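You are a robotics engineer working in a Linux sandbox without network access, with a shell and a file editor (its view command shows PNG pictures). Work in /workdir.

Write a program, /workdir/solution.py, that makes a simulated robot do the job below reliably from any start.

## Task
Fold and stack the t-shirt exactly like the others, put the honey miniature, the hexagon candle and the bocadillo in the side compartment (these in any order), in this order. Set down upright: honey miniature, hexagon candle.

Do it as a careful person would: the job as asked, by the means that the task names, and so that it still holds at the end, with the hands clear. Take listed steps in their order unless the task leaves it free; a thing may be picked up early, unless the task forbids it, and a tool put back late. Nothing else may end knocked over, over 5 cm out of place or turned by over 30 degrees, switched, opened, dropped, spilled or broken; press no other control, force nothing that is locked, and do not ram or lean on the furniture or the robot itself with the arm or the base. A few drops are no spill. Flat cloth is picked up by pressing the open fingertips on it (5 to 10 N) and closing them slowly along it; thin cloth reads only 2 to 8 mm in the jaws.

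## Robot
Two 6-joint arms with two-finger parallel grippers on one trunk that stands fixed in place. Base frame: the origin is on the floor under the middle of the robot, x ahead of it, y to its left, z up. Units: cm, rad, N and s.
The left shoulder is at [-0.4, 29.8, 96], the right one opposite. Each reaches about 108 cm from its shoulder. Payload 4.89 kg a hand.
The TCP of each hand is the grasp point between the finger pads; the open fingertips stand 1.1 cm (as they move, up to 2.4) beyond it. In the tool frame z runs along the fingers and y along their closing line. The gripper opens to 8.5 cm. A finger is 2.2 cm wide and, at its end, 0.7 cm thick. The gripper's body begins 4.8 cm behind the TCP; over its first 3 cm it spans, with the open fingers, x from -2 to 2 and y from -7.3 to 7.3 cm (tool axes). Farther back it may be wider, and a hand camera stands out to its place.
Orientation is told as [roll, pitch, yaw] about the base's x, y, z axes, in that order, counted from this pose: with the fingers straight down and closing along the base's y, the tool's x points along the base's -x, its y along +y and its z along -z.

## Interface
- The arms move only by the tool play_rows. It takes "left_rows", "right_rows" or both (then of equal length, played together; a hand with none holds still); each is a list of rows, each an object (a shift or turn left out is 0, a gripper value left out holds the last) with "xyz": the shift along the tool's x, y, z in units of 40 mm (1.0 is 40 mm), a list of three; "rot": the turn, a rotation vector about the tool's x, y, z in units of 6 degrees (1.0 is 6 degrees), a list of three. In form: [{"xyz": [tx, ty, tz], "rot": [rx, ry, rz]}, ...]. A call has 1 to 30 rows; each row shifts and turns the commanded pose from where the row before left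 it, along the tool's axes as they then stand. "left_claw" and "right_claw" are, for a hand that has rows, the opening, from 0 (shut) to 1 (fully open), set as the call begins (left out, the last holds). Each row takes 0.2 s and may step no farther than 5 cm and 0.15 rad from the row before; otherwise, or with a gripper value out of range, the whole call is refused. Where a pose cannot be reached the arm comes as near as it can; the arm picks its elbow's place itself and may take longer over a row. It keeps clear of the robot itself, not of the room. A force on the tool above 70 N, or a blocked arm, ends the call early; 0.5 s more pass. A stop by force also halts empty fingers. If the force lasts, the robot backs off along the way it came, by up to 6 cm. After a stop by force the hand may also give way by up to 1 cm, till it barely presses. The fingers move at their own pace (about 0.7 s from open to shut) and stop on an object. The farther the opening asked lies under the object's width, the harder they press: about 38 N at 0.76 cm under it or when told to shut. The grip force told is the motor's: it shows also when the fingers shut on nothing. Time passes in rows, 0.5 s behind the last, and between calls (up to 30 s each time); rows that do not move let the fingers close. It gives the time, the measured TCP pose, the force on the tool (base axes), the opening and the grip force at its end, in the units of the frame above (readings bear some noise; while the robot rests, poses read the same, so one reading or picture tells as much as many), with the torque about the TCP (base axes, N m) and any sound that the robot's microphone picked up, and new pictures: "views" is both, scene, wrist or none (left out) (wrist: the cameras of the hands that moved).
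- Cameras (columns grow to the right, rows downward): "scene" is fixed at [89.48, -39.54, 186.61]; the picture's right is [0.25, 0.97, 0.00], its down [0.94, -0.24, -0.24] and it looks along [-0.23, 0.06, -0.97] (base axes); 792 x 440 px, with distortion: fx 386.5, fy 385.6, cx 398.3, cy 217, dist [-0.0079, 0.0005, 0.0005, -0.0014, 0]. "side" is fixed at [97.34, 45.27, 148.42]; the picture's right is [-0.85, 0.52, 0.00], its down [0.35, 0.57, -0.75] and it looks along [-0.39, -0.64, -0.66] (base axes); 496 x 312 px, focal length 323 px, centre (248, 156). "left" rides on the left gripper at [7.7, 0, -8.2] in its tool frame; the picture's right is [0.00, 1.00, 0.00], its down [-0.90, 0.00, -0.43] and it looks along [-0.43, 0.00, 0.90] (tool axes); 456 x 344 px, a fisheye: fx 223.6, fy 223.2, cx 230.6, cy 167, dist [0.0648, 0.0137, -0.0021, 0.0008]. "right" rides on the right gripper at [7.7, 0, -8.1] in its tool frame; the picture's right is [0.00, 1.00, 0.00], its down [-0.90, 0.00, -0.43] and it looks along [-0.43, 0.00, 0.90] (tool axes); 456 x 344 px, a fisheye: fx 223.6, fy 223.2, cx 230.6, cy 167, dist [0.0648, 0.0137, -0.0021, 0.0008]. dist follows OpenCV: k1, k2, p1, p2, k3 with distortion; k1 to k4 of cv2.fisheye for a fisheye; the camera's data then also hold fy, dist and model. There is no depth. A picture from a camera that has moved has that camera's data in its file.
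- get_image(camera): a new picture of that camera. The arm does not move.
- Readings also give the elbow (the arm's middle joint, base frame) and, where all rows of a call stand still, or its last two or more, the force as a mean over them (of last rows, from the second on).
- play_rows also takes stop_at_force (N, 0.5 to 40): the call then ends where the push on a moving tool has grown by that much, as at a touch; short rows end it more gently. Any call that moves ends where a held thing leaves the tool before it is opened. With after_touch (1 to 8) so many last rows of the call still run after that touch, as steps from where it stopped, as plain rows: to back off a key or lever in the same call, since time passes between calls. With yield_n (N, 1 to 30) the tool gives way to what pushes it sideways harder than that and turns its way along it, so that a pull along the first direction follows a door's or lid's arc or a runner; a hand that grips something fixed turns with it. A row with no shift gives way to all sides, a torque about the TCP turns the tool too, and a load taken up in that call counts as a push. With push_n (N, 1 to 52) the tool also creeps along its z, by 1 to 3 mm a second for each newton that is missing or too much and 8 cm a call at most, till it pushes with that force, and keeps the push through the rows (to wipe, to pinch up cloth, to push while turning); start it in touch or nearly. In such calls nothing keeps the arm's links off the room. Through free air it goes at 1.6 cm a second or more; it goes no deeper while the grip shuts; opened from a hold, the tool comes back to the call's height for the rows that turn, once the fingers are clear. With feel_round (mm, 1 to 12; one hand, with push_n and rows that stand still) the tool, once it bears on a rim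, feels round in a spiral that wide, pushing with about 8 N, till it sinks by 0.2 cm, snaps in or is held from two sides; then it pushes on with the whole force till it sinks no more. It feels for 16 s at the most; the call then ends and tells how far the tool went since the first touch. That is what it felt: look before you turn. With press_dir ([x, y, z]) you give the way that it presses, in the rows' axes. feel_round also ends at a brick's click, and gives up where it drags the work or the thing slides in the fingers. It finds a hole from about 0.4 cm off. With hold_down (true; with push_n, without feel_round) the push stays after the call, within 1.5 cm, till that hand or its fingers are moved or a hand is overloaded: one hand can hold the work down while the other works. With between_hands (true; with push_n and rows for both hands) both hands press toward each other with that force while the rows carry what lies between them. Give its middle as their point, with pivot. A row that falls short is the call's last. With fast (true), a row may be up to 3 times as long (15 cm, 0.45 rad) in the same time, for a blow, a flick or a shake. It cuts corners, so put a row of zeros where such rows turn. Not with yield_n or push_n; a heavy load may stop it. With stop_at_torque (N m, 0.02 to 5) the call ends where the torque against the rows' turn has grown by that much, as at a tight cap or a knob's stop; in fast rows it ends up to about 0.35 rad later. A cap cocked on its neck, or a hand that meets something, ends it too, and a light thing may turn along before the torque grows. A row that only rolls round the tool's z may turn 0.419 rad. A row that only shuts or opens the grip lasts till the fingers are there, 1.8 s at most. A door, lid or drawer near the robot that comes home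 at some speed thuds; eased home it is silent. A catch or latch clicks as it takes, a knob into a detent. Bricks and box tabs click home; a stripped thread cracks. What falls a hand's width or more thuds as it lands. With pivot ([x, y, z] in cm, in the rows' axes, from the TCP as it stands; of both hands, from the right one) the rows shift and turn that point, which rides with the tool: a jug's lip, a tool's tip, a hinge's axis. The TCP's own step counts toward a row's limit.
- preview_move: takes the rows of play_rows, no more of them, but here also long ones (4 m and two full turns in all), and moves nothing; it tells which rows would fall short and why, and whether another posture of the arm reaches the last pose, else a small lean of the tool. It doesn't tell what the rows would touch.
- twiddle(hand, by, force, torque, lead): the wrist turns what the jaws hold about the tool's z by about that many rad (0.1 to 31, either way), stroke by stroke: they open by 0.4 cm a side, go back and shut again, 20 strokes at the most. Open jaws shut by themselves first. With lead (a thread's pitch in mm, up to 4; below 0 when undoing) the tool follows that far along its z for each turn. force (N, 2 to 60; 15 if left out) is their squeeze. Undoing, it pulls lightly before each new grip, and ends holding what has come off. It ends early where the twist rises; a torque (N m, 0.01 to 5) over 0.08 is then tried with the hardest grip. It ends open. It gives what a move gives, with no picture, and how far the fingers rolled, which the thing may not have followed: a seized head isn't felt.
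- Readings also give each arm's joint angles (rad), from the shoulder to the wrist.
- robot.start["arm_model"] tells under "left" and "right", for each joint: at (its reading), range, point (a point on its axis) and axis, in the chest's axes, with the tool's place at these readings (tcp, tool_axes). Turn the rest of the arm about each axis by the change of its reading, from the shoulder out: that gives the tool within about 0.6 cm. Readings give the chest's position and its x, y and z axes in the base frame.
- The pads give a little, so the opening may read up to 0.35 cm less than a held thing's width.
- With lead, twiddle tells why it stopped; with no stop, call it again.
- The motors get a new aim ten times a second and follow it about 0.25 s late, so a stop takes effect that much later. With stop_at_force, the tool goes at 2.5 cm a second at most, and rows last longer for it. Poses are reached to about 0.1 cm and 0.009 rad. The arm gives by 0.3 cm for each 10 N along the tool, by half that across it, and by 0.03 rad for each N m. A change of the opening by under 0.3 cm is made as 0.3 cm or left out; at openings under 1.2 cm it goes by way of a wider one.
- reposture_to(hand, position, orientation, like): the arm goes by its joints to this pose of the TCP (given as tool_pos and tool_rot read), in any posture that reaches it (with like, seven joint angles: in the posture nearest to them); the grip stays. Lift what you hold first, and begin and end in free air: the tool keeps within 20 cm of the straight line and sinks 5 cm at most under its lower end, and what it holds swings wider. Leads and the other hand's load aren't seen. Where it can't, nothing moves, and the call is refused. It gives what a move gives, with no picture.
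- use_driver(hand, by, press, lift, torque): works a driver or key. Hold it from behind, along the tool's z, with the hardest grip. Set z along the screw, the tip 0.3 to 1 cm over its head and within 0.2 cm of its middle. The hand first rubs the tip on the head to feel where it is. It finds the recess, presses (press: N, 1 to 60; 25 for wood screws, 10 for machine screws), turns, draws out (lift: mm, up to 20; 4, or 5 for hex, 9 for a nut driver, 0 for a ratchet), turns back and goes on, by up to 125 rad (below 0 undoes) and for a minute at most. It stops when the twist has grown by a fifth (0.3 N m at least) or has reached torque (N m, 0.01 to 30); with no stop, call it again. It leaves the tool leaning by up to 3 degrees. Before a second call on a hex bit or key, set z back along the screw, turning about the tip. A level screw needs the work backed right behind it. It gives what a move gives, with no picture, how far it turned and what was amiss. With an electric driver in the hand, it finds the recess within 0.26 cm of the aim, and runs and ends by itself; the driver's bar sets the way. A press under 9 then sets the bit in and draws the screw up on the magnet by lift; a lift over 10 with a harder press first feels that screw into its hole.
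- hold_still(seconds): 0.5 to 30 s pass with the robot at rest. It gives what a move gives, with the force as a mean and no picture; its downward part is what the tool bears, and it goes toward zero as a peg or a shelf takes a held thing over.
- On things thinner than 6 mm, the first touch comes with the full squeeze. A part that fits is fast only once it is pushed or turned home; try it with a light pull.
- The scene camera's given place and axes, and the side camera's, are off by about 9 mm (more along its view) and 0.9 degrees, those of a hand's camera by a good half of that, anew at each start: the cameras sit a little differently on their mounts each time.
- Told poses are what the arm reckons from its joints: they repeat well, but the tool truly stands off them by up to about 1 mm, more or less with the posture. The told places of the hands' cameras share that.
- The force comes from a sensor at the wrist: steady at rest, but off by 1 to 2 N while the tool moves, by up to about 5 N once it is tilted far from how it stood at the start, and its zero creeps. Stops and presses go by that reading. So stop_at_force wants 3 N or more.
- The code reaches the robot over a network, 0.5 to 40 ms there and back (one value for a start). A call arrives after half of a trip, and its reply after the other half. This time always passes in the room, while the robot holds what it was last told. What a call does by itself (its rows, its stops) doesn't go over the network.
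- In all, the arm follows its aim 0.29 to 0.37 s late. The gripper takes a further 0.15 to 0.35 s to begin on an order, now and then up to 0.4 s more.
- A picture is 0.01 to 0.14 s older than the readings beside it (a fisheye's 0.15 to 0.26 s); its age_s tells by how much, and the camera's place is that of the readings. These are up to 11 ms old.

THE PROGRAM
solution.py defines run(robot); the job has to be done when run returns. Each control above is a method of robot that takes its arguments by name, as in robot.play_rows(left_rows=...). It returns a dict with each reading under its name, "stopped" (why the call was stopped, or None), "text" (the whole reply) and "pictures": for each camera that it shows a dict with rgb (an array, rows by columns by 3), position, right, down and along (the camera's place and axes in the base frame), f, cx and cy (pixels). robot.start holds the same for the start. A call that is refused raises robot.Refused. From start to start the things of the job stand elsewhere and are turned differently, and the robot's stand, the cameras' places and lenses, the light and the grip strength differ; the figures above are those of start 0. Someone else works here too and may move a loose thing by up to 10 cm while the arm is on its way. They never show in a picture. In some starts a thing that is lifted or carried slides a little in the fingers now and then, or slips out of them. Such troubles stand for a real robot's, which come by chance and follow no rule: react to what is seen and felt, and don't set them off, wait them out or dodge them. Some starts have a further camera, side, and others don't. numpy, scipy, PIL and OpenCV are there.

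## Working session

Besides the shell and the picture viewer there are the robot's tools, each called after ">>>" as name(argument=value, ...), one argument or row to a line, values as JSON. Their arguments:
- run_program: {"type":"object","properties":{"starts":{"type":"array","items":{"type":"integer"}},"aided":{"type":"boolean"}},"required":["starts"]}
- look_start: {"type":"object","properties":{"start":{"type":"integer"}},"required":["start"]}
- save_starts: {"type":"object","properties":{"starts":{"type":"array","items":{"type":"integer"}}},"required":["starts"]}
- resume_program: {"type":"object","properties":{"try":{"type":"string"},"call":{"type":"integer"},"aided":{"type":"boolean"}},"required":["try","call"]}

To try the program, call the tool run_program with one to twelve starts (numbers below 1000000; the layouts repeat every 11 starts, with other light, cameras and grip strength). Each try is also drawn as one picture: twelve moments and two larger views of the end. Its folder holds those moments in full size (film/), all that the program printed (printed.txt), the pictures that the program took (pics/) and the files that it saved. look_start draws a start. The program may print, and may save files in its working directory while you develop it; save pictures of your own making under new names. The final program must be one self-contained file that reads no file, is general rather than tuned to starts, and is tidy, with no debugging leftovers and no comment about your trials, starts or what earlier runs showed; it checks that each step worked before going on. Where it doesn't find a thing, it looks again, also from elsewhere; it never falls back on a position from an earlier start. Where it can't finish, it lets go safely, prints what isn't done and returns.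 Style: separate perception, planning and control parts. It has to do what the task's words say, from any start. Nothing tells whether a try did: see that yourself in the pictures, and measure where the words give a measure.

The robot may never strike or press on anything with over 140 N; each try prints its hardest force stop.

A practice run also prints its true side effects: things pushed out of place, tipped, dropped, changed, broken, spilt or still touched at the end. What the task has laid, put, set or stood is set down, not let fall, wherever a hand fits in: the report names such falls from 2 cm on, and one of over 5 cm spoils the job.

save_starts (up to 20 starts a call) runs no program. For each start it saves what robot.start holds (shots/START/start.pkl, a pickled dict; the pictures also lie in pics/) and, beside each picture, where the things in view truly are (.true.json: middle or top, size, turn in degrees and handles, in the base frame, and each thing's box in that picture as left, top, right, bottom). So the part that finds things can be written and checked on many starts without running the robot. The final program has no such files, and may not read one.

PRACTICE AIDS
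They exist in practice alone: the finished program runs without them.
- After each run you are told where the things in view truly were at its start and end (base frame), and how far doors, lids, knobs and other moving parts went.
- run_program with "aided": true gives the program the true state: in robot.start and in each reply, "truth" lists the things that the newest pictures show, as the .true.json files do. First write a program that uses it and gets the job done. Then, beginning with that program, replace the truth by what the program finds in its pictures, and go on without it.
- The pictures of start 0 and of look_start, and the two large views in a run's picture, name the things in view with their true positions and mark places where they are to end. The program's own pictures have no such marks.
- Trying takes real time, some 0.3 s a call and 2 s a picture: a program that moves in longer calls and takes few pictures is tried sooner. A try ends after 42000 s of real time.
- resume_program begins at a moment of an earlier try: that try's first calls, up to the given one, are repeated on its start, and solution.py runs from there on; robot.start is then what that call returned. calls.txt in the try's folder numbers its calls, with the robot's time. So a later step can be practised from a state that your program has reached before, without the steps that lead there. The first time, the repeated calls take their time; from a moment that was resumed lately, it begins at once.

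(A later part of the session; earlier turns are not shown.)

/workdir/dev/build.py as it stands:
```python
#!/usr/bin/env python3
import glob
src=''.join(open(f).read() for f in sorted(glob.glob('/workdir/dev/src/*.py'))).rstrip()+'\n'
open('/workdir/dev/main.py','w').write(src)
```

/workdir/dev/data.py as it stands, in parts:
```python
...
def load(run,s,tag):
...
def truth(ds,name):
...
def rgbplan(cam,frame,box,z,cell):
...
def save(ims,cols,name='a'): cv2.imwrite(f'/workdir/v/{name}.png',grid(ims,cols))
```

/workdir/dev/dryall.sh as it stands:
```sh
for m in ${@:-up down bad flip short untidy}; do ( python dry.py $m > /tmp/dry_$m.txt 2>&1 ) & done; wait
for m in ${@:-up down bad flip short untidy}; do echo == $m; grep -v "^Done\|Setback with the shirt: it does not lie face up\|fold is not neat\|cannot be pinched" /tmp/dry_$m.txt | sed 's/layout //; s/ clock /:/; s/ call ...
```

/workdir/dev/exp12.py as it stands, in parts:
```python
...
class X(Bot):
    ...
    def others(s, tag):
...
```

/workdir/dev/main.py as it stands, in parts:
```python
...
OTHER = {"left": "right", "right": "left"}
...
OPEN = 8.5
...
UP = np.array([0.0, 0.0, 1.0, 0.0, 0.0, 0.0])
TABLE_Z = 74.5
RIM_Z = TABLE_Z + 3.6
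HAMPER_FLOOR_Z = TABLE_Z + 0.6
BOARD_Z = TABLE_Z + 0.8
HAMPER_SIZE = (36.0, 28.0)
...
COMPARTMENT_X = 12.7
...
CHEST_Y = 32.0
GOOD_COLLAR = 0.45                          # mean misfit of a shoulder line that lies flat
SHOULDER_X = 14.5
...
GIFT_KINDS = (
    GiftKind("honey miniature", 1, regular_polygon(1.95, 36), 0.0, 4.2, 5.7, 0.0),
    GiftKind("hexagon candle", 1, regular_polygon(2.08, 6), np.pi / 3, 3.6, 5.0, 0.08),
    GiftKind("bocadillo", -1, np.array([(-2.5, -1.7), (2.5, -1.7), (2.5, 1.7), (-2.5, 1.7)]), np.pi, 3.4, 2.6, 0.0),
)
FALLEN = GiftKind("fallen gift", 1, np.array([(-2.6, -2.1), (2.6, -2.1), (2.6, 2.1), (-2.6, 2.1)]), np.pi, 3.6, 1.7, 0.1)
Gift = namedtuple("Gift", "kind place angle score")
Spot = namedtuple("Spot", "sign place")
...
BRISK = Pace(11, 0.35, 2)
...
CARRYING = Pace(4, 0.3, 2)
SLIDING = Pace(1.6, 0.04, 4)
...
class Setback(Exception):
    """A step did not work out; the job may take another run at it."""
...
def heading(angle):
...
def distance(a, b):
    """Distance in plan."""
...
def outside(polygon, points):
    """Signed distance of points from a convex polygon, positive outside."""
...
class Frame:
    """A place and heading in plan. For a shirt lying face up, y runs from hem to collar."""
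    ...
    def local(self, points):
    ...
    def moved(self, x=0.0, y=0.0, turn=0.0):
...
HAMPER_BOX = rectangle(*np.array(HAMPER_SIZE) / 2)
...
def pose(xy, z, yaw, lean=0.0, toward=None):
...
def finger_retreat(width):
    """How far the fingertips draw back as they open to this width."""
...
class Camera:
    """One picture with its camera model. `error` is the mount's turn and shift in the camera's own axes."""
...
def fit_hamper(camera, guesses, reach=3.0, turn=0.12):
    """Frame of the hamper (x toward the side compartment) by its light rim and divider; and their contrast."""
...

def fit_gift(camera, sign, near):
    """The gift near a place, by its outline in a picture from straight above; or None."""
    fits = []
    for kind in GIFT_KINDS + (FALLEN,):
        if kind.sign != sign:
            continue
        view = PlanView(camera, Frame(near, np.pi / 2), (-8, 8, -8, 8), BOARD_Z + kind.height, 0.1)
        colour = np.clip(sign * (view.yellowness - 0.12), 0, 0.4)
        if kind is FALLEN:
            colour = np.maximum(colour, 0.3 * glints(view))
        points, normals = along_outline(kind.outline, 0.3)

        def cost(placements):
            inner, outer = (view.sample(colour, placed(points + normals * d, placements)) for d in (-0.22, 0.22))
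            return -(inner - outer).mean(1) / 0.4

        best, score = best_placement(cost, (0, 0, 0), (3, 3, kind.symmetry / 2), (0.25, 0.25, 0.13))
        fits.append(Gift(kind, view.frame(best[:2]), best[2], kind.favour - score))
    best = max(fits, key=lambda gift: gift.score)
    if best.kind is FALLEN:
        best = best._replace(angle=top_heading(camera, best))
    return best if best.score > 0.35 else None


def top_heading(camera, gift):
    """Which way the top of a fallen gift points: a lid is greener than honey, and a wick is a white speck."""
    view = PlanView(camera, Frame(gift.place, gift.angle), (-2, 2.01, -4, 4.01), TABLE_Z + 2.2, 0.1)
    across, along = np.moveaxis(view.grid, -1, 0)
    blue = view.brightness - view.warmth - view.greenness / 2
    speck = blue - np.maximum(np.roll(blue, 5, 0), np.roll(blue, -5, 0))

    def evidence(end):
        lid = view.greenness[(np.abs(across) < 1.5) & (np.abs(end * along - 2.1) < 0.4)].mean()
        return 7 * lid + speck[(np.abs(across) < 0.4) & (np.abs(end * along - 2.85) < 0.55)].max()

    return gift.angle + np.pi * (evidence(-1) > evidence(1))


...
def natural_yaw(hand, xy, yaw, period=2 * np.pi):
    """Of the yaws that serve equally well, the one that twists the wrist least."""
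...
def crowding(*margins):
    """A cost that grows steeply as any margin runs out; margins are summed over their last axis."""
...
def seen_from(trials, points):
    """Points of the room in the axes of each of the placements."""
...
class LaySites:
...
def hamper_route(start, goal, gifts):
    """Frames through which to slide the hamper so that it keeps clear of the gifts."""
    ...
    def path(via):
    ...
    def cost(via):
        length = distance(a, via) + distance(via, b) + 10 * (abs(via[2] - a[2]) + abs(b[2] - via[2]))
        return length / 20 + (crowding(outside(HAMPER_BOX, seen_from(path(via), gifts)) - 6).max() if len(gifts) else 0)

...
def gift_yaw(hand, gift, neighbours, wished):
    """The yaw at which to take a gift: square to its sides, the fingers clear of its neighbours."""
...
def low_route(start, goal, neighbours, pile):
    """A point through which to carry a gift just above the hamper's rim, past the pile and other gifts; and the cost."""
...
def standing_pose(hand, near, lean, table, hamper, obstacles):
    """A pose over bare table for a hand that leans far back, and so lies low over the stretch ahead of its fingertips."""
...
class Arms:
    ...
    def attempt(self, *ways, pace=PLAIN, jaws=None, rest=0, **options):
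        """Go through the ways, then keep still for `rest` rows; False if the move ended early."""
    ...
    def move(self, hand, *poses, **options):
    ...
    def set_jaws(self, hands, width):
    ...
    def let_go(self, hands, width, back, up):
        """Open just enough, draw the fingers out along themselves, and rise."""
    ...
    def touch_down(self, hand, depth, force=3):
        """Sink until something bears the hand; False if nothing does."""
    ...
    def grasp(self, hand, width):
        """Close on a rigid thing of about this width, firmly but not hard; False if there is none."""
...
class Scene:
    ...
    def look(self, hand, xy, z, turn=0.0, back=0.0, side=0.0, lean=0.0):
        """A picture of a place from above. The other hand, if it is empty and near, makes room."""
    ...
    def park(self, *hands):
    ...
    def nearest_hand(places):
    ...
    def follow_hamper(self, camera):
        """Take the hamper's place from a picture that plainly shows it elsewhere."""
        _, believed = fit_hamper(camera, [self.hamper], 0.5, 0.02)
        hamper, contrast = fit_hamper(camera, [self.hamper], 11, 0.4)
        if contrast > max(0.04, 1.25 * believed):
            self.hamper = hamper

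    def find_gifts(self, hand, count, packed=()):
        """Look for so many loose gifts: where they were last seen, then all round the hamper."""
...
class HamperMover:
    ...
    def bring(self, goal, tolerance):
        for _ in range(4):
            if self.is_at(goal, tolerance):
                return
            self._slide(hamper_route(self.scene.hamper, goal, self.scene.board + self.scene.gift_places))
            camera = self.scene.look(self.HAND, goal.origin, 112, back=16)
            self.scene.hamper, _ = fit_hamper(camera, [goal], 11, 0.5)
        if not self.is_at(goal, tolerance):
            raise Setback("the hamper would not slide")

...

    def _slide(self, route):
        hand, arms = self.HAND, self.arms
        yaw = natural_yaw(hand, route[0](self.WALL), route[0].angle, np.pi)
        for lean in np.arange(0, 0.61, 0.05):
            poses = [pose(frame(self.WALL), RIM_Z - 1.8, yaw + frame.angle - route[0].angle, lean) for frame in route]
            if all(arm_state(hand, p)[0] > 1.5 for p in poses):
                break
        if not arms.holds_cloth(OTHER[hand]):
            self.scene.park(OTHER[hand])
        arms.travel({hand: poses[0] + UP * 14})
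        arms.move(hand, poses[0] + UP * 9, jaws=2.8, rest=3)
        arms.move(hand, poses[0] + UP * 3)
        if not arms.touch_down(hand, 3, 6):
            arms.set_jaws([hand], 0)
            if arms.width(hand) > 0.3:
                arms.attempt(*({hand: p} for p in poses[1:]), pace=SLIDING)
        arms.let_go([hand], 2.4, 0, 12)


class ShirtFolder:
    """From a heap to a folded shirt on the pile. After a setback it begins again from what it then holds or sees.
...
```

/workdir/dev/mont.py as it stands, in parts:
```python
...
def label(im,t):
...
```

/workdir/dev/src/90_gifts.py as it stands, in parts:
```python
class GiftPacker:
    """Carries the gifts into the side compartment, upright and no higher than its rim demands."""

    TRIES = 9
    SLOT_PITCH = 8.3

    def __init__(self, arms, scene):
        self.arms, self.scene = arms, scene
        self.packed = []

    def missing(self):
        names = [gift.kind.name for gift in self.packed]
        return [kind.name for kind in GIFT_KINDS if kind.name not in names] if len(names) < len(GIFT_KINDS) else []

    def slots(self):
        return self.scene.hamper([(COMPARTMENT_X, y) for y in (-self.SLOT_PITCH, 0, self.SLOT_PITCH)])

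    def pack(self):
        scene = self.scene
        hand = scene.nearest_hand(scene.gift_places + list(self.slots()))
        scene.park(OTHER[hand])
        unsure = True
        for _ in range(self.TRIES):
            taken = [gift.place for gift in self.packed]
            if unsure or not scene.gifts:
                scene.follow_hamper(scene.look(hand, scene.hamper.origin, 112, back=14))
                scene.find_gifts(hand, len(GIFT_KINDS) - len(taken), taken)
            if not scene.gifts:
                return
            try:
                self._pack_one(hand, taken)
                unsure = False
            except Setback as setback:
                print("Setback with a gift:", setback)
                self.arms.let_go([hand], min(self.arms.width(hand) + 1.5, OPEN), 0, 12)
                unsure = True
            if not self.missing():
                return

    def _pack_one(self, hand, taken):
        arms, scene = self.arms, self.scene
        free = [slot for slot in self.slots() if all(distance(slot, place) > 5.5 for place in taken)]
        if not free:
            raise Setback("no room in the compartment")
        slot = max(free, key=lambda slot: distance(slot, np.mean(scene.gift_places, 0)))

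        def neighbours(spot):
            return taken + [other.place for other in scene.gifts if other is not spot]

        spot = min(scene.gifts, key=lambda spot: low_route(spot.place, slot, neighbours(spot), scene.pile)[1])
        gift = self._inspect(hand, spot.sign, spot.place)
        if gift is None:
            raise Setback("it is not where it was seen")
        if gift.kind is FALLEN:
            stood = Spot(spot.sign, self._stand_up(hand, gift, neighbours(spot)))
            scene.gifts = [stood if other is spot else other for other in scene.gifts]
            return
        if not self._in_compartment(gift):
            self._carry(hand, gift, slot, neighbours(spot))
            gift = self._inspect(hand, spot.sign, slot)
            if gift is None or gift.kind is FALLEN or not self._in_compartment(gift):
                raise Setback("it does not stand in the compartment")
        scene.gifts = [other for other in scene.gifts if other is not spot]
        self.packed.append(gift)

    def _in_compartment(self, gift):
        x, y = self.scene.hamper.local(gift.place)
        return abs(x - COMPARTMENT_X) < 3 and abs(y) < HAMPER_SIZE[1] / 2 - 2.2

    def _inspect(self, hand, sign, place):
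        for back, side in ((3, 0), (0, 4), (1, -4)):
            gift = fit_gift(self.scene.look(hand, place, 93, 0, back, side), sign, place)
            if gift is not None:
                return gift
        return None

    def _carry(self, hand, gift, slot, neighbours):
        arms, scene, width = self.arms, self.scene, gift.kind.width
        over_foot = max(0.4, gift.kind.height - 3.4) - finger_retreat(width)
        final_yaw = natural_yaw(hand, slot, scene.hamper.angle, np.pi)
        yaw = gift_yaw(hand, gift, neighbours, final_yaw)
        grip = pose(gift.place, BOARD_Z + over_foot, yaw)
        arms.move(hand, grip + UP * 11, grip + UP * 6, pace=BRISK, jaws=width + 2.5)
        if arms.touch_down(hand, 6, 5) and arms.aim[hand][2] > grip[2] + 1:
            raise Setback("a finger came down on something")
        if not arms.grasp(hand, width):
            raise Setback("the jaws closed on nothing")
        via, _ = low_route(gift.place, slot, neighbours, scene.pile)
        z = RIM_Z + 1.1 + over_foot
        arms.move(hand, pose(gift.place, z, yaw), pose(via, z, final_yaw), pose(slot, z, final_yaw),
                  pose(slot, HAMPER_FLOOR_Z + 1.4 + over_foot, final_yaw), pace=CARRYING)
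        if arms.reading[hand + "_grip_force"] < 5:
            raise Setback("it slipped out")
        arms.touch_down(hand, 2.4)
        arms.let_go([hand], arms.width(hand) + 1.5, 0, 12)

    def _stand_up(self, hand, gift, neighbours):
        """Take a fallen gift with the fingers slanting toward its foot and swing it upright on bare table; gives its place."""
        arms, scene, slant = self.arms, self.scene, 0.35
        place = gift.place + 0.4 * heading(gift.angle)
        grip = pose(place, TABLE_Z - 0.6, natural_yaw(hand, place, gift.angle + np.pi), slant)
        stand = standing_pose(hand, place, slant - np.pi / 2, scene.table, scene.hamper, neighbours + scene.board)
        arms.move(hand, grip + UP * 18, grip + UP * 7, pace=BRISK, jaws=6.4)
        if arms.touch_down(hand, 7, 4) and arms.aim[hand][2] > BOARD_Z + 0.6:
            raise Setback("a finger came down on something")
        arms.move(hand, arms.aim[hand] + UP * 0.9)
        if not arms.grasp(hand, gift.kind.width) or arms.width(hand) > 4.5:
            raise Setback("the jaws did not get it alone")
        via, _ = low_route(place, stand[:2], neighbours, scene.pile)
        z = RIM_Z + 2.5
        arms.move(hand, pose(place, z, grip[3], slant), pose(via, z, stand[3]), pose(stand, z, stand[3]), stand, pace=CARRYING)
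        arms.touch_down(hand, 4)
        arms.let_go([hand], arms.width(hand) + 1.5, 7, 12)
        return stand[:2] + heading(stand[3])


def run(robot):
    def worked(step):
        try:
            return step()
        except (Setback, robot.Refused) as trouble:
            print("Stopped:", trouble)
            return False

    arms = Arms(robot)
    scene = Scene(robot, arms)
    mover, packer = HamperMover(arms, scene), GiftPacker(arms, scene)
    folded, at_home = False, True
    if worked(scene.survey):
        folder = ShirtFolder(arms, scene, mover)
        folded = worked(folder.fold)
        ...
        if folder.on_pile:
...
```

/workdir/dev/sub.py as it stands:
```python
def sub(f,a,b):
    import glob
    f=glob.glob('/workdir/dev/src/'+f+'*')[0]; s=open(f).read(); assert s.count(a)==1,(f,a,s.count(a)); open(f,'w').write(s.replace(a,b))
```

```bash
cd /workdir/runs; grep -H "Setback with a gift\|Stopped\|Not done" 0{14,15,16,17,18,19,20,21,22,24}_*/printed.txt 2>/dev/null | grep -v forced | cut -c1-170; df -h /workdir | tail -1; nproc
```

```text
014_start220/printed.txt:Not done: fold the t-shirt neatly onto its pile
014_start223/printed.txt:Stopped: an arm fell short of its aim
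014_start223/printed.txt:Not done: fold the t-shirt neatly onto its pile; bring the hamper back to its place
014_start224/printed.txt:Stopped: an arm fell short of its aim
014_start224/printed.txt:Not done: fold the t-shirt neatly onto its pile; bring the hamper back to its place
014_start225/printed.txt:Stopped: an arm fell short of its aim
014_start225/printed.txt:Not done: fold the t-shirt neatly onto its pile; bring the hamper back to its place
014_start227/printed.txt:Not done: fold the t-shirt neatly onto its pile
014_start228/printed.txt:Not done: fold the t-shirt neatly onto its pile
014_start233/printed.txt:Not done: fold the t-shirt neatly onto its pile; put the honey miniature in the side compartment; put the hexagon candle in the side compartment;
015_start330/printed.txt:Setback with a gift: stopped in row 7 (right hand): the held thing left the tool; the commanded pose is now the measured one
015_start331/printed.txt:Not done: fold the t-shirt neatly onto its pile; put the honey miniature in the side compartment; put the hexagon candle in the side compartment;
015_start332/printed.txt:Not done: fold the t-shirt neatly onto its pile; put the honey miniature in the side compartment; put the hexagon candle in the side compartment;
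015_start333/printed.txt:Not done: fold the t-shirt neatly onto its pile; put the honey miniature in the side compartment; put the hexagon candle in the side compartment;
015_start334/printed.txt:Stopped: the controller broke the call off; the robot may have moved
015_start334/printed.txt:Not done: fold the t-shirt neatly onto its pile; put the honey miniature in the side compartment; put the hexagon candle in the side compartment;
015_start337/printed.txt:Not done: fold the t-shirt neatly onto its pile; put the honey miniature in the side compartment; put the hexagon candle in the side compartment;
015_start338/printed.txt:Not done: fold the t-shirt neatly onto its pile; put the honey miniature in the side compartment; put the hexagon candle in the side compartment;
015_start339/printed.txt:Not done: fold the t-shirt neatly onto its pile; put the honey miniature in the side compartment; put the hexagon candle in the side compartment;
015_start340/printed.txt:Not done: fold the t-shirt neatly onto its pile; put the honey miniature in the side compartment; put the hexagon candle in the side compartment;
015_start343/printed.txt:Not done: fold the t-shirt neatly onto its pile; put the honey miniature in the side compartment; put the hexagon candle in the side compartment;
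016_start1004/printed.txt:Setback with a gift: stopped in row 6 (right hand): the held thing left the tool; the commanded pose is now the measured one
016_start1010/printed.txt:Setback with a gift: stopped in row 10 (right hand): the held thing left the tool; the commanded pose is now the measured one
017_start441/printed.txt:Not done: fold the t-shirt neatly onto its pile; put the honey miniature in the side compartment; put the hexagon candle in the side compartment;
017_start442/printed.txt:Not done: fold the t-shirt neatly onto its pile; put the honey miniature in the side compartment; put the hexagon candle in the side compartment;
017_start446/printed.txt:Not done: fold the t-shirt neatly onto its pile; put the honey miniature in the side compartment; put the hexagon candle in the side compartment;
017_start447/printed.txt:Not done: fold the t-shirt neatly onto its pile
017_start448/printed.txt:Not done: fold the t-shirt neatly onto its pile; put the honey miniature in the side compartment; put the hexagon candle in the side compartment;
017_start453/printed.txt:Not done: fold the t-shirt neatly onto its pile; put the honey miniature in the side compartment; put the hexagon candle in the side compartment;
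018_start554/printed.txt:Setback with a gift: it does not stand in the compartment
018_start554/printed.txt:Setback with a gift: it does not stand in the compartment
018_start554/printed.txt:Setback with a gift: a finger came down on something
018_start554/printed.txt:Setback with a gift: a finger came down on something
018_start554/printed.txt:Setback with a gift: a finger came down on something
018_start554/printed.txt:Not done: fold the t-shirt neatly onto its pile; put the honey miniature in the side compartment
018_start556/printed.txt:Not done: fold the t-shirt neatly onto its pile; put the honey miniature in the side compartment; put the hexagon candle in the side compartment;
018_start557/printed.txt:Not done: fold the t-shirt neatly onto its pile; put the honey miniature in the side compartment; put the hexagon candle in the side compartment;
018_start563/printed.txt:Not done: fold the t-shirt neatly onto its pile; put the honey miniature in the side compartment; put the hexagon candle in the side compartment;
022_start666/printed.txt:Setback with a gift: stopped in row 5 (right hand): the held thing left the tool; the commanded pose is now the measured one
022_start666/printed.txt:Not done: put the honey miniature in the side compartment
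022_start667/printed.txt:Setback with a gift: stopped in row 8 (right hand): the held thing left the tool; the commanded pose is now the measured one
022_start669/printed.txt:Not done: fold the t-shirt neatly onto its pile
024_start2102/printed.txt:Setback with a gift: the jaws closed on nothing
024_start2103/printed.txt:Setback with a gift: the jaws closed on nothing
024_start2103/printed.txt:Stopped: the hamper would not slide
024_start2103/printed.txt:Not done: bring the hamper back to its place
024_start2105/printed.txt:Setback with a gift: stopped in row 4 (right hand): the held thing left the tool; the commanded pose is now the measured one
024_start2106/printed.txt:Setback with a gift: it does not stand in the compartment
024_start2106/printed.txt:Setback with a gift: a finger came down on something
024_start2106/printed.txt:Setback with a gift: a finger came down on something
024_start2106/printed.txt:Not done: put the honey miniature in the side compartment
024_start2107/printed.txt:Setback with a gift: stopped in row 6 (right hand): the held thing left the tool; the commanded pose is now the measured one
024_start2110/printed.txt:Setback with a gift: it does not stand in the compartment
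024_start2110/printed.txt:Setback with a gift: a finger came down on something
024_start2110/printed.txt:Setback with a gift: a finger came down on something
024_start2110/printed.txt:Setback with a gift: a finger came down on something
024_start2110/printed.txt:Setback with a gift: a finger came down on something
024_start2110/printed.txt:Not done: put the honey miniature in the side compartment; put the hexagon candle in the side compartment
024_start2111/printed.txt:Setback with a gift: a finger came down on something
024_start2111/printed.txt:Setback with a gift: a finger came down on something
024_start2111/printed.txt:Setback with a gift: a finger came down on something
024_start2111/printed.txt:Not done: put the honey miniature in the side compartment; put the bocadillo in the side compartment
024_start2114/printed.txt:Setback with a gift: a finger came down on something
024_start2114/printed.txt:Setback with a gift: a finger came down on something
024_start2114/printed.txt:Setback with a gift: a finger came down on something
024_start2114/printed.txt:Not done: put the honey miniature in the side compartment
/dev/vda        252G  8.6G   73G  11% /
2
```

```bash
cd /workdir/dev; cat > t67.py <<'EOF'
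from data import *
import sys
for run in sys.argv[1:]:
  for folder in sorted(glob.glob(f'/workdir/runs/{run}_start*')):
    last={}; out=[]
    for f in sorted(glob.glob(folder+'/[0-9]*.pkl')):
        d=pickle.load(open(f,'rb'))
        for t in d.get('truth') or []:
            if t['name'] in ('gift hamper','gift board'):
                v=np.r_[t['centre'][:2],t['yaw']/5]
                if t['name'] in last and np.abs(v-last[t['name']][0]).max()>1.2 and 'bring' not in f: out.append(f"{t['name'][5:]} {last[t['name']][1]}->{os.path.basename(f)[:-4]} d={np.round((v-last[t['name']][0])*[1,1,5],1)}")
                last[t['name']]=(v,os.path.basename(f)[:-4])
    if out: print(os.path.basename(folder), out)
EOF
timeout 550 python t67.py 014 015 016 017 018 019 020 021 022 024 | cut -c1-400
```

```text
014_start222 ['hamper 022find_gifts_left->031after_slide_scene d=[-23.1 -43.2  20. ]', 'board 058inspect_left->059after_slide_scene d=[ 3.3 27.3 86. ]', 'hamper 058inspect_left->059after_slide_scene d=[ 22.8  42.6 -20. ]']
014_start223 ['hamper 042fold_sides_right->043stretch_fold_sides_scene d=[ 3.9 -3.3 -1. ]']
014_start224 ['hamper 042fold_sides_right->043stretch_fold_sides_scene d=[ 4.2 -3.5  0. ]']
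014_start225 ['hamper 043fold_sides_right->044stretch_fold_sides_scene d=[ 5.  -3.1  0. ]']
014_start233 ['hamper 022find_gifts_left->031after_slide_scene d=[-19.3 -44.9  49. ]', 'hamper 041lay_out_right->042after_slide_scene d=[ 19.2  44.8 -49. ]']
015_start332 ['hamper 022find_gifts_left->031after_slide_scene d=[-22.9 -43.1  20. ]', 'hamper 041lay_out_right->042after_slide_scene d=[ 22.6  43.1 -20. ]']
015_start343 ['hamper 022find_gifts_left->037after_slide_scene d=[-22.8 -43.1  20. ]', 'hamper 053lay_out_right->054after_slide_scene d=[ 22.5  43.1 -20. ]']
018_start554 ['hamper 055fold_sides_right->056stretch_fold_sides_scene d=[ 2.7 -2.1 -1. ]']
024_start2103 ['hamper 047inspect_left->048inspect_left d=[-1.2 -7.   0. ]']
```

```bash
cd /workdir/runs; for r in 017 018 022 024; do grep -h -A1 "< _slide" ${r}_*/log.txt | grep fit_hamper | sed 's/.*) \([0-9.]*\)).*/\1/' | sort -n | tr '\n' ' '; echo; done; cd ../dev; cat t63.py; cat t64.py | head -40; cat > t68.py <<'EOF'
from data import *
import main as M, sys
for folder in sorted(glob.glob('/workdir/runs/022_start*')):
    out=[]
    for f in sorted(glob.glob(folder+'/[0-9]*inspect*.pkl')):
        d=pickle.load(open(f,'rb')); cam=M.Camera(d['pic'],d['error'])
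        t=truth([d],'gift hamper')
        if t is None: continue
        best=None
        for a in (90,270):
            fr=M.Frame(t['centre'],np.radians(t['yaw']+a)); c=M.fit_hamper(cam,[fr],1,.03)
            if best is None or c[1]>best[1]: best=c
        if M.distance(cam.position,best[0]((12.7,0)))<12:
            g,c=M.fit_hamper(cam,[best[0].moved(5,-4,.1)],11,.4)
            out.append(f'{best[1]:.3f}/{c:.3f}/{M.distance(g.origin,t["centre"]):.1f}')
    print(os.path.basename(folder),out)
EOF
timeout 500 python t68.py
```

```text
0.0613 0.0639 0.0677 0.0715 
0.0514 0.0566 0.0645 0.0649 0.0649 0.0656 0.0661 0.0662 0.0702 0.0711 0.0725 0.0737 0.0749 0.0779 
0.0576 0.0586 0.0594 0.0602 0.063 0.0663 0.0668 0.067 0.0675 0.0685 0.0689 0.071 0.074 0.0771 
0.0158 0.0166 0.0166 0.0172 0.0583 0.0608 0.0648 0.0656 0.0662 0.0663 0.0675 0.0683 0.0683 0.0721 0.0721 0.0721 0.0774 
from data import *
from main import *
import sys
S=[2002,2003,2004,2005,2006,2007,2008,2009,2010,2011,2012,2015]
def fits(camera, near, gl=5.3):
    out=[]
    for kind, fallen in product(GIFT_KINDS[:2], (False, True)):
        outline, sym, z = (rectangle(kind.height/2-0.1, 2.08), np.pi, TABLE_Z+2.5) if fallen else (kind.outline, kind.symmetry, BOARD_Z+kind.height)
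        view = PlanView(camera, Frame(near, np.pi / 2), (-8, 8, -8, 8), z, 0.1)
        colour = np.clip(view.yellowness - 0.12, 0, 0.4)
        if fallen: colour = np.maximum(colour, 0.3*((view.brightness>gl)&(view.warmth<0.6)))
        points, normals = along_outline(outline, 0.3)
        def cost(placements):
            inner, outer = (view.sample(colour, placed(points + normals * d, placements)) for d in (-0.22, 0.22))
            return -(inner - outer).mean(1) / 0.4
        best, score = best_placement(cost, (0, 0, 0), (3, 3, sym / 2), (0.25, 0.25, 0.13))
        out.append((-score+(0 if fallen else kind.favour), view.frame(best[:2]), best[2], view, best))
    return out
if __name__=='__main__':
  rng=np.random.default_rng(0)
  if sys.argv[1]=='lying':
    ims=[]
    for tag,name in (('hon','honey miniature'),('hex','hexagon candle')):
      for s in S:
        ds=load('023',s,tag+r'\d+_\w+')
        if not ds: continue
        t=truth(ds[3:],name)
        if t is None or t['centre'][2]<70: continue
        line=f"{tag} {s} tilt {t['tilt']:3d}"
        for d in ds[3:7]:
            cam=Camera(d['pic'],d['error']); f=fits(cam,np.array(t['centre'][:2])+rng.uniform(-1,1,2)); k=int(np.argmax([x[0] for x in f]))
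            line+=' | '+' '.join(f'{x[0]:.2f}' for x in f)+f' {"HhCc"[k]} {distance(f[k][1],t["centre"]):.1f} {np.degrees(f[k][2]):4.0f}'
        print(line)
  else:
    res=[]
    for f in sorted(glob.glob('/workdir/runs/0[12][0-9]_start*/*inspect_*.pkl')):
        d=pickle.load(open(f,'rb')); cam=Camera(d['pic'],d['error'])
        ts=[t for t in d['truth'] or [] if t['name'] in('honey miniature','hexagon candle') and t['tilt']<5 and distance(t['centre'],cam.position)<5.5]
        if not ts: continue
        t=min(ts,key=lambda t:distance(t['centre'],cam.position))
        x=fits(cam,np.array(t['centre'][:2])+rng.uniform(-1,1,2)); sc=[y[0] for y in x]; res.append((max(sc[0],sc[2])-max(sc[1],sc[3]),sc,f[14:],t['name']))
    res.sort(key=lambda r:r[0]); print(len(res))
    for r in res[:14]: print(f'{r[0]:.2f}',np.array(r[1]),r[2],r[3])
    print(np.percentile([r[0] for r in res],[5,25,50,75]))
from data import *
from main import *
S=[2002,2003,2004,2005,2006,2007,2008,2009,2010,2011,2012,2015]
rng=np.random.default_rng(0); ims=[]
def fit(camera,near):
    view = PlanView(camera, Frame(near, np.pi / 2), (-8, 8, -8, 8), TABLE_Z+2.5, 0.1)
    colour = np.maximum(np.clip(view.yellowness - 0.12, 0, 0.4), 0.3*((view.brightness>5.3)&(view.warmth<0.6)))
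    points, normals = along_outline(rectangle(2.6,2.08), 0.3)
    def cost(placements):
        inner, outer = (view.sample(colour, placed(points + normals * d, placements)) for d in (-0.22, 0.22))
        return -(inner - outer).mean(1) / 0.4
    best, score = best_placement(cost, (0, 0, 0), (3, 3, np.pi / 2), (0.25, 0.25, 0.13))
    return view.frame(best[:2]), best[2], -score
def cues(camera,place,angle):
    view=PlanView(camera,Frame(place,angle),(-2,2.01,-4,4.01),TABLE_Z+2.2,0.1); x,y=np.moveaxis(view.grid,-1,0)
    blue=view.brightness-view.warmth-view.greenness/2
    speck=blue-np.maximum(np.roll(blue,5,0),np.roll(blue,-5,0))
    A=[view.greenness[(abs(x)<1.5)&(abs(s*y-2.1)<0.4)].mean() for s in (1,-1)]
    B=[speck[(abs(x)<0.4)&(abs(s*y-2.85)<0.55)].max() for s in (1,-1)]
    return A[0]-A[1],B[0]-B[1],np.median(view.greenness[(abs(x)<1.5)&(abs(y)<1.5)]),speck
for tag,name in (('hon','honey miniature'),('hex','hexagon candle')):
  for s in S:
    ds=load('023',s,tag+r'\d+_\w+')
    if not ds: continue
    t=truth(ds[3:],name)
    if t is None or t['centre'][2]<70 or t['tilt']<10: continue
    line=f"{tag} {s}"
    for d in ds[3:7]:
        cam=Camera(d['pic'],d['error']); p,a,sc=fit(cam,np.array(t['centre'][:2])+rng.uniform(-1,1,2)); A,B,g,sp=cues(cam,p,a)
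        line+=f' | {sc:.2f} {distance(p,t["centre"]):.1f} {np.degrees(a):4.0f} A{A:5.2f} B{B:5.2f} g{g:5.2f}'
    print(line)
022_start660 ['0.032/0.032/0.1', '0.036/0.036/0.1', '0.048/0.048/0.2']
022_start661 ['0.037/0.036/0.2', '0.041/0.041/0.2', '0.056/0.056/0.2']
022_start662 ['0.047/0.047/0.1', '0.025/0.025/0.3', '0.040/0.040/0.4']
022_start663 ['0.029/0.028/0.2', '0.038/0.038/0.6', '0.053/0.052/0.2']
022_start664 ['0.038/0.038/0.1', '0.043/0.043/0.6', '0.058/0.058/0.1']
022_start665 ['0.034/0.034/0.2', '0.050/0.050/0.7', '0.053/0.053/0.3']
022_start666 ['0.038/0.038/0.3', '0.035/0.037/0.3']
022_start667 ['0.034/0.034/0.1', '0.034/0.033/0.6', '0.042/0.042/0.2']
022_start668 ['0.041/0.040/0.1', '0.043/0.043/0.5', '0.058/0.058/0.2']
022_start669 ['0.037/0.037/0.1', '0.041/0.040/4.6', '0.058/0.058/0.3']
022_start670 ['0.029/0.029/15.9', '0.034/0.034/0.1', '0.046/0.046/0.3']
022_start673 ['0.055/0.055/0.1', '0.035/0.035/0.2', '0.048/0.048/0.6']
```

```bash
cd /workdir/dev; cp -r src src_024; cat > e25.py <<'EOF'
from sub import sub
sub('10', '''np.pi, 3.6, 1.7, 0.1)''', '''np.pi, 3.6, 2.5, 0.17)''')
sub('10', '''GOOD_COLLAR = 0.45 ''', '''CLEAR_RIM = 0.04                            # contrast of a hamper's rim that is really there
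GOOD_COLLAR = 0.45 ''')
sub('55', '''def fit_gift(camera, sign, near):
    """The gift near a place, by its outline in a picture from straight above; or None."""''',
'''def fit_gift(camera, sign, near, ground):
    """The gift that best fits the outline seen from straight above a place, on ground of a given height."""''')
sub('55', '''BOARD_Z + kind.height, 0.1)''', '''ground + kind.height, 0.1)''')
sub('55', '''    if best.kind is FALLEN:
        best = best._replace(angle=top_heading(camera, best))
    return best if best.score > 0.35 else None
''', '''    return best._replace(angle=top_heading(camera, best, ground)) if best.kind is FALLEN else best
''')
sub('55', 'def top_heading(camera, gift):', 'def top_heading(camera, gift, ground):')
sub('55', '(-2, 2.01, -4, 4.01), TABLE_Z + 2.2, 0.1)', '(-2, 2.01, -4, 4.01), ground + 2.2, 0.1)')
sub('60', '''        return length / 20 + (crowding(outside(HAMPER_BOX, seen_from(path(via), gifts)) - 6).max() if len(gifts) else 0)''',
'''        return length / 20 + (crowding(outside(HAMPER_BOX, seen_from(path(via), gifts)).min(0) - 6) if len(gifts) else 0)''')
sub('80', '''        if contrast > max(0.04, 1.25 * believed):
            self.hamper = hamper
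''', '''        if contrast > max(CLEAR_RIM, 1.25 * believed):
            self.hamper = hamper

    def find_hamper(self, hand, *guesses):
        """Look for the hamper at one likely place after another, and last where it was."""
        for guess, (back, side) in product(guesses + (self.hamper,), ((16, 0), (6, 8))):
            hamper, contrast = fit_hamper(self.look(hand, guess.origin, 112, 0, back, side), [guess], 11, 0.5)
            if contrast > CLEAR_RIM:
                self.hamper = hamper
                return
        raise Setback("the hamper is not in sight")

    def ground(self, place):
        """The height on which a gift at this place stands."""
        if outside(self.hamper(HAMPER_BOX), place) < 0:
            return HAMPER_FLOOR_Z
        return BOARD_Z if any(distance(place, spot) < 2.5 for spot in self.board) else TABLE_Z
''')
sub('80', '''            self._slide(hamper_route(self.scene.hamper, goal, self.scene.board + self.scene.gift_places))
            camera = self.scene.look(self.HAND, goal.origin, 112, back=16)
            self.scene.hamper, _ = fit_hamper(camera, [goal], 11, 0.5)
''', '''            route = hamper_route(self.scene.hamper, goal, self.scene.board + self.scene.gift_places)
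            self.scene.find_hamper(self.HAND, *self._slide(route)[::-5])
''')
sub('80', '''    def _slide(self, route):
        hand, arms = self.HAND, self.arms
''', '''    def _slide(self, route):
        """Gives the route if the wall was taken hold of, else nothing."""
        hand, arms = self.HAND, self.arms
''')
sub('80', '''        if not arms.touch_down(hand, 3, 6):
            arms.set_jaws([hand], 0)
            if arms.width(hand) > 0.3:
                arms.attempt(*({hand: p} for p in poses[1:]), pace=SLIDING)
        arms.let_go([hand], 2.4, 0, 12)
''', '''        if not arms.touch_down(hand, 3, 6):
            arms.set_jaws([hand], 0)
        held = 0.3 < arms.width(hand) < 2
        if held:
            arms.attempt(*({hand: p} for p in poses[1:]), pace=SLIDING)
        arms.let_go([hand], 2.4, 0, 12)
        return route if held else []
''')
s = open('src/90_gifts.py').read()
a, b = s.index('class GiftPacker'), s.index('def run(robot)')
new = '''class GiftPacker:
    """Carries the gifts into the side compartment, upright and no higher than its rim demands."""

    TRIES = 16
    SLOT_PITCH = 8.3

    def __init__(self, arms, scene):
        self.arms, self.scene = arms, scene
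        self.packed = []            # gifts that stand in the compartment, with their places in the hamper's frame
        self.troubles = []          # places at which a gift has given trouble

    def missing(self):
        names = [gift.kind.name for gift in self.packed]
        return [kind.name for kind in GIFT_KINDS if kind.name not in names] if len(names) < len(GIFT_KINDS) else []

    def slots(self):
        return self.scene.hamper([(COMPARTMENT_X, y) for y in (-self.SLOT_PITCH, 0, self.SLOT_PITCH)])

    def taken(self):
        return [self.scene.hamper(gift.place) for gift in self.packed]

    def pack(self):
        scene = self.scene
        hand = scene.nearest_hand(scene.gift_places + list(self.slots()))
        scene.park(OTHER[hand])
        unsure = True
        for _ in range(self.TRIES):
            if unsure or not scene.gifts:
                self._take_stock(hand)
            if not scene.gifts:
                return
            try:
                self._pack_one(hand)
                unsure = False
            except Setback as setback:
                print("Setback with a gift:", setback)
                self.arms.let_go([hand], min(self.arms.width(hand) + 1.5, OPEN), 0, 12)
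                unsure = True
            if not self.missing():
                return

    def _take_stock(self, hand):
        """Look afresh at the hamper and the gifts in it, and look for the others."""
        scene = self.scene
        scene.find_hamper(hand)
        seen = [self._inspect(hand, gift.kind.sign, place) for gift, place in zip(self.packed, self.taken())]
        self.packed = []
        for gift in seen:
            self._count_in(gift)
        scene.find_gifts(hand, len(GIFT_KINDS) - len(self.packed), self.taken())

    def _count_in(self, gift):
        """Count a gift as packed if it stands in the compartment, and tell whether it does."""
        if gift is None or gift.kind is FALLEN:
            return False
        x, y = place = self.scene.hamper.local(gift.place)
        inside = abs(x - COMPARTMENT_X) < 3 and abs(y) < HAMPER_SIZE[1] / 2 - 2.2
        if inside:
            self.packed.append(gift._replace(place=place))
        return inside

    def _pack_one(self, hand):
        scene = self.scene

        def neighbours(spot):
            return self.taken() + [other.place for other in scene.gifts if other is not spot]

        def slot_for(spot):
            def merit(slot):
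                return min([6.0] + [distance(slot, place) for place in neighbours(spot)]), distance(slot, np.mean(scene.gift_places, 0))
            return max(self.slots(), key=merit)

        def effort(spot):
            troubles = sum(distance(spot.place, place) < 4 for place in self.troubles)
            return troubles, low_route(spot.place, slot_for(spot), neighbours(spot), scene.pile)[1]

        spot = min(scene.gifts, key=effort)
        self.troubles.append(spot.place)
        gift = self._inspect(hand, spot.sign, spot.place)
        if gift is None:
            raise Setback("it is not where it was seen")
        if gift.kind is FALLEN:
            stood = Spot(spot.sign, self._stand_up(hand, gift, neighbours(spot)))
            scene.gifts = [stood if other is spot else other for other in scene.gifts]
            return
        if not self._count_in(gift):
            slot = slot_for(spot)
            self._carry(hand, gift, slot, neighbours(spot))
            scene.find_hamper(hand)
            if not self._count_in(self._inspect(hand, spot.sign, slot)):
                raise Setback("it does not stand in the compartment")
        self.troubles.pop()
        scene.gifts = [other for other in scene.gifts if other is not spot]

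    def _inspect(self, hand, sign, place):
        """The gift at a place, from as many close looks as it takes to be sure; or None."""
        fits = []
        for back, side in ((3, 0), (0, 4), (1, -4)):
            fits.append(fit_gift(self.scene.look(hand, place, 93, 0, back, side), sign, place, self.scene.ground(place)))
            if fits[-1].score > 0.7 and fits[-1].kind is not FALLEN:
                break
        best = max(fits, key=lambda gift: gift.score)
        return best if best.score > 0.42 else None

    def _carry(self, hand, gift, slot, neighbours):
        arms, scene, width = self.arms, self.scene, gift.kind.width
        over_foot = max(0.4, gift.kind.height - 3.4) - finger_retreat(width)
        final_yaw = natural_yaw(hand, slot, scene.hamper.angle, np.pi)
        yaw = gift_yaw(hand, gift, neighbours, final_yaw)
        grip = pose(gift.place, scene.ground(gift.place) + over_foot, yaw)
        arms.move(hand, grip + UP * 12, grip + UP * 6.5, pace=BRISK, jaws=width + 2.5)
        if arms.touch_down(hand, 6.5, 5) and arms.aim[hand][2] > grip[2] + 1:
            raise Setback("a finger came down on something")
        if not arms.grasp(hand, width):
            raise Setback("the jaws closed on nothing")
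        over_foot += arms.aim[hand][2] - grip[2]
        via, _ = low_route(gift.place, slot, neighbours, scene.pile)
        z = RIM_Z + 1.1 + over_foot
        self._bear(hand, pose(gift.place, z, yaw), pose(via, z, final_yaw), pose(slot, z, final_yaw),
                   pose(slot, HAMPER_FLOOR_Z + 1.4 + over_foot, final_yaw))
        arms.touch_down(hand, 2.4)
        arms.let_go([hand], arms.width(hand) + 1.5, 0, 12)

    def _bear(self, hand, *poses):
        self.arms.move(hand, *poses, pace=CARRYING)
        if self.arms.reading[hand + "_grip_force"] < 5:
            raise Setback("it slipped out")

    def _stand_up(self, hand, gift, neighbours):
        """Take a fallen gift with the fingers slanting toward its foot and swing it upright on bare table; gives its place."""
        arms, scene, slant = self.arms, self.scene, 0.35
        place = gift.place + 0.4 * heading(gift.angle)
        grip = pose(place, TABLE_Z - 0.6, natural_yaw(hand, place, gift.angle + np.pi), slant)
        stand = standing_pose(hand, place, slant - np.pi / 2, scene.table, scene.hamper, neighbours + scene.board)
        arms.move(hand, grip + UP * 18, grip + UP * 7, pace=BRISK, jaws=6.4)
        arms.touch_down(hand, 7, 4)
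        over_ground = arms.aim[hand][2] - scene.ground(place)
        if over_ground > 1.6:
            raise Setback("a finger came down on something")
        arms.move(hand, arms.aim[hand] + UP * np.clip(1.4 - over_ground, 0.1, 0.9))
        if not arms.grasp(hand, gift.kind.width) or arms.width(hand) > 4.5:
            raise Setback("the jaws did not get it alone")
        via, _ = low_route(place, stand[:2], neighbours, scene.pile)
        z = RIM_Z + 2.8
        self._bear(hand, pose(place, z, grip[3], slant), pose(via, z, stand[3]), pose(stand, z, stand[3]), stand)
        arms.touch_down(hand, 4)
        arms.let_go([hand], arms.width(hand) + 1.5, 7, 12)
        return stand[:2] + heading(stand[3])


'''
open('src/90_gifts.py', 'w').write(s[:a] + new + s[b:])
EOF
python e25.py && python build.py; cat dry.py | head -120
```

```text
"""kinematic dry run of main.py with stubbed perception"""
import sys, os, pickle, numpy as np, importlib, harness, fake, tweak
from data import S13
W=pickle.load(open('world13.pkl','rb')); os.makedirs('/tmp/dry',exist_ok=True); os.chdir('/tmp/dry')
import main as M
for s in [int(a) for a in sys.argv[2:]] or S13[:11]:
    importlib.reload(M); mode=sys.argv[1]; w=W[s]; T=M.Frame(*w['pile']); r=fake.Fake(s%11); open('log.txt','w').close(); G=[g for g in w['gifts']]
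    from data import load, truth
    t=truth(load('013',s,'heap.*'),'yellow t-shirt'); k=np.array(t['own_corners']); old=r.play_rows; st={'n':0,'gifts':[M.Spot(1,G[0]),M.Spot(1,G[1]),M.Spot(-1,G[2])],'face':mode=='down'}
    def play(**kw):
        out=old(**kw)
        for h in M.HANDS:
            c=kw.get(h+'_claw')
            if c==0: r.st[h+'_width']=.5
            if c is not None: r.st[h+'_grip_force']=20
        return r.reply()
    r.play_rows=play; r.get_image=lambda camera: dict(pictures=r.start['pictures'])
    M.spot_pile=lambda c:T.origin; M.calibrate=lambda p,n,s:(np.zeros(6),n); M.fit_pile=lambda c,l:(T,.3); M.fit_hamper=lambda c,g,*a:(g[0],.08); M.find_table=lambda c,i:w['table']
    M.spot_gifts=lambda *a:list(st['gifts']); M.spot_loose_cloth=lambda *a:np.array(t['centre'][:2]); M.cloth_footprint=lambda *a:M.Footprint(np.array(t['centre'][:2]),k[2:,:2])
    M.sleeve_grip=lambda f:M.Grip(k[3,:2],-M.heading(M.azimuth(f.middle-k[2,:2])-.4),True)
    def hc(c,top):
        st['h']=st.get('h',0)+1; L=(38 if mode=='short' and st['h']<3 else 49 if st['h']==1 else 45); return top[:3]+np.array([(2,0,-L),(2,1,1-L),(2,5,2.-L)])
    M.hanging_cloth=hc
    def collar(c,site,pile):
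        st['n']+=1; return site,(.6 if mode in('bad','flip') and st['n']<3 else .2),not((st['face'] or mode=='flip') and st['n']<3)
    M.fit_collar=collar; M.logo_point=lambda c,n,z:np.r_[n,z]; M.judge_fold=lambda *a:(3. if mode=='untidy' and st['n']<2 else 1.,1.); fallen=[1]*(mode=='fallen'); M.fit_gift=lambda c,sg,n:M.Gift(M.FALLEN if sg>0 and fallen and fallen.pop() else M.GIFT_KINDS[0 if sg>0 else 2],n,s*1.3,.8)
    p=harness.Proxy(r,M); p.save=False; harness.instrument(M,p); M.run(p); print('layout',s%11,'clock',round(r.st['clock']),'calls',p.calls); os.system(f'cp log.txt log{s%11}.txt')
```

```bash
cd /workdir/dev; cat > e25b.py <<'EOF'
from sub import sub
sub('90', '''    SLOT_PITCH = 8.3

''', '''    SLOTS = np.linspace(-8.3, 8.3, 9)       # along the compartment
    ROOM = 7.3                              # wished for between gifts

''')
sub('90', '''for y in (-self.SLOT_PITCH, 0, self.SLOT_PITCH)])''', '''for y in self.SLOTS])''')
sub('90', '''            def merit(slot):
                return min([6.0] + [distance(slot, place) for place in neighbours(spot)]), distance(slot, np.mean(scene.gift_places, 0))
            return max(self.slots(), key=merit)
''', '''            return max(self.slots(), key=lambda slot: (min([self.ROOM] + [distance(slot, place) for place in neighbours(spot)]),
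                                                       distance(slot, np.mean(scene.gift_places, 0))))
''')
EOF
python e25b.py; sed -i 's/M.fit_gift=lambda c,sg,n:M.Gift(M.FALLEN if sg>0 and fallen and fallen.pop() else M.GIFT_KINDS\[0 if sg>0 else 2\],n,s\*1.3,.8)/M.fit_gift=lambda c,sg,n,g:M.Gift(M.FALLEN if sg>0 and fallen and fallen.pop() else M.GIFT_KINDS[0 if sg>0 else 2],n,s*1.3,.8)/; s/fallen=\[1\]\*(mode==.fallen.)/fallen=[1,1,1]*(mode=="fallen")/' dry.py; python build.py; bash dryall.sh up fallen
cat > t69.py <<'EOF'
from data import *
from main import *
import sys
rng=np.random.default_rng(0); res=[]
files=sorted(glob.glob('/workdir/runs/0[12][0-9]_start*/*inspect_*.pkl'))+sorted(glob.glob('/workdir/runs/023_start*/*h??93_*.pkl'))
for f in files:
    d=pickle.load(open(f,'rb')); cam=Camera(d['pic'],d['error'])
    ts=[t for t in d['truth'] or [] if t['name'] in('honey miniature','hexagon candle','bocadillo') and distance(t['centre'],cam.position)<6.5 and t['centre'][2]>70]
    if not ts: continue
    t=min(ts,key=lambda t:distance(t['centre'],cam.position)); n=t['name'][:3]; up=t['tilt']<8
    g=t['centre'][2]-{'hon':2.8,'hex':2.5,'boc':1.3}[n] if up else t['centre'][2]-(2.1 if n=='hon' else 1.8)
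    g=min((TABLE_Z,HAMPER_FLOOR_Z,BOARD_Z),key=lambda z:abs(z-g))
    x=fit_gift(cam,-1 if n=='boc' else 1,np.array(t['centre'][:2])+rng.uniform(-1,1,2),g)
    res.append((n,up,x.kind.name[:3],x.score,distance(x.place,t['centre']),f[14:]))
import collections
groups=collections.defaultdict(list)
for r in res: groups[r[:3]].append(r[3:])
for k,v in sorted(groups.items()):
    sc=np.array([x[0] for x in v]); e=np.array([x[1] for x in v]); print(k,len(v),'score',np.percentile(sc,[0,5,50,100]),'err',np.percentile(e,[50,95,100]), [x[2] for x in v][:6] if len(v)<7 else '')
EOF
timeout 500 python t69.py
```

```text
== up
/workdir/dev/harness.py:22: UserWarning: Gimbal lock detected. Setting third angle to zero since it is not possible to uniquely determine all angles.;  try: s.last = r = s.r.play_rows(**k); s.calls += 1;/workdir/dev/dry.py:11: UserWarning: Gimbal lock detected. Setting third angle to zero since it is not possible to uniquely determine all angles.;  out=old(**kw);0:261;1:262;2:271;3:228;4:227;5:225;6:228;7:264;8:228;9:261;10:264;

== fallen
/workdir/dev/harness.py:22: UserWarning: Gimbal lock detected. Setting third angle to zero since it is not possible to uniquely determine all angles.;  try: s.last = r = s.r.play_rows(**k); s.calls += 1;/workdir/dev/dry.py:11: UserWarning: Gimbal lock detected. Setting third angle to zero since it is not possible to uniquely determine all angles.;  out=old(**kw);0:286;1:286;2:297;3:254;4:256;5:251;6:253;7:285;8:254;9:288;10:288;

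('boc', False, 'boc') 1 score [0.55 0.55 0.55 0.55] err [0.15 0.15 0.15] ['018_start554/067inspect_right.pkl']
('boc', True, 'boc') 133 score [0.41 0.49 0.69 0.91] err [0.11 0.2  0.28] 
('hex', False, 'fal') 49 score [0.8  0.86 0.95 1.06] err [0.12 0.27 0.29] 
('hex', False, 'hex') 4 score [0.86 0.86 0.88 0.91] err [0.2  0.27 0.28] ['024_start2106/060inspect_right.pkl', '024_start2106/061inspect_right.pkl', '024_start2107/046inspect_right.pkl', '024_start2107/047inspect_right.pkl']
('hex', True, 'hex') 153 score [0.61 0.86 0.92 1.03] err [0.12 0.25 0.3 ] 
('hex', True, 'hon') 1 score [0.82 0.82 0.82 0.82] err [0.19 0.19 0.19] ['022_start673/050inspect_left.pkl']
('hon', False, 'fal') 39 score [0.48 0.49 0.6  0.73] err [0.29 0.85 1.01] 
('hon', False, 'hex') 4 score [0.47 0.48 0.72 0.94] err [0.81 1.45 1.46] ['024_start2103/049inspect_left.pkl', '024_start2103/050inspect_left.pkl', '024_start2106/040inspect_right.pkl', '024_start2110/044inspect_right.pkl']
('hon', True, 'hex') 35 score [0.58 0.63 0.88 0.93] err [0.11 0.21 0.23] 
('hon', True, 'hon') 116 score [0.71 0.74 0.86 0.96] err [0.11 0.21 0.25] 
```

```bash
cd /workdir/dev; cat > t70.py <<'EOF'
from data import *
from main import *
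ims=[]
for f in ['024_start2106/060inspect_right.pkl','024_start2107/046inspect_right.pkl','024_start2103/049inspect_left.pkl','024_start2106/040inspect_right.pkl','024_start2110/044inspect_right.pkl']:
    fs=sorted(glob.glob('/workdir/runs/'+f.split('/')[0]+'/*inspect_*.pkl'))
    d=pickle.load(open('/workdir/runs/'+f,'rb')); cam=Camera(d['pic'],d['error'])
    t=min([t for t in d['truth'] if t['name'] in('honey miniature','hexagon candle')],key=lambda t:distance(t['centre'],cam.position)); print(f,t['name'],t['centre'],t['tilt'],t['yaw'])
    row=[]
    for g in fs:
        d=pickle.load(open(g,'rb')); cam=Camera(d['pic'],d['error'])
        u=[u for u in d['truth'] if u['name']==t['name'] and distance(u['centre'],cam.position)<6.5]
        if u and g<='/workdir/runs/'+f: row.append(label(rgbplan(cam,Frame(u[0]['centre'],np.pi/2),(-5,5,-5,5),78,0.05)[0],os.path.basename(g)[:3]+' t%d'%u[0]['tilt']))
    row=row[-5:]; ims+=row+[np.zeros_like(row[0])]*(5-len(row))
save(ims,5)
EOF
python t70.py
```

```text
024_start2106/060inspect_right.pkl hexagon candle [61.5, -47.2, 77.0] 180 -126.0
024_start2107/046inspect_right.pkl hexagon candle [67.4, -36.9, 77.0] 180 -55.0
024_start2103/049inspect_left.pkl honey miniature [86.1, 69.7, 77.4] 180 136.0
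024_start2106/040inspect_right.pkl honey miniature [44.6, -29.0, 77.4] 90 -6.0
024_start2110/044inspect_right.pkl honey miniature [49.9, -24.6, 77.4] 67 -1.0
```

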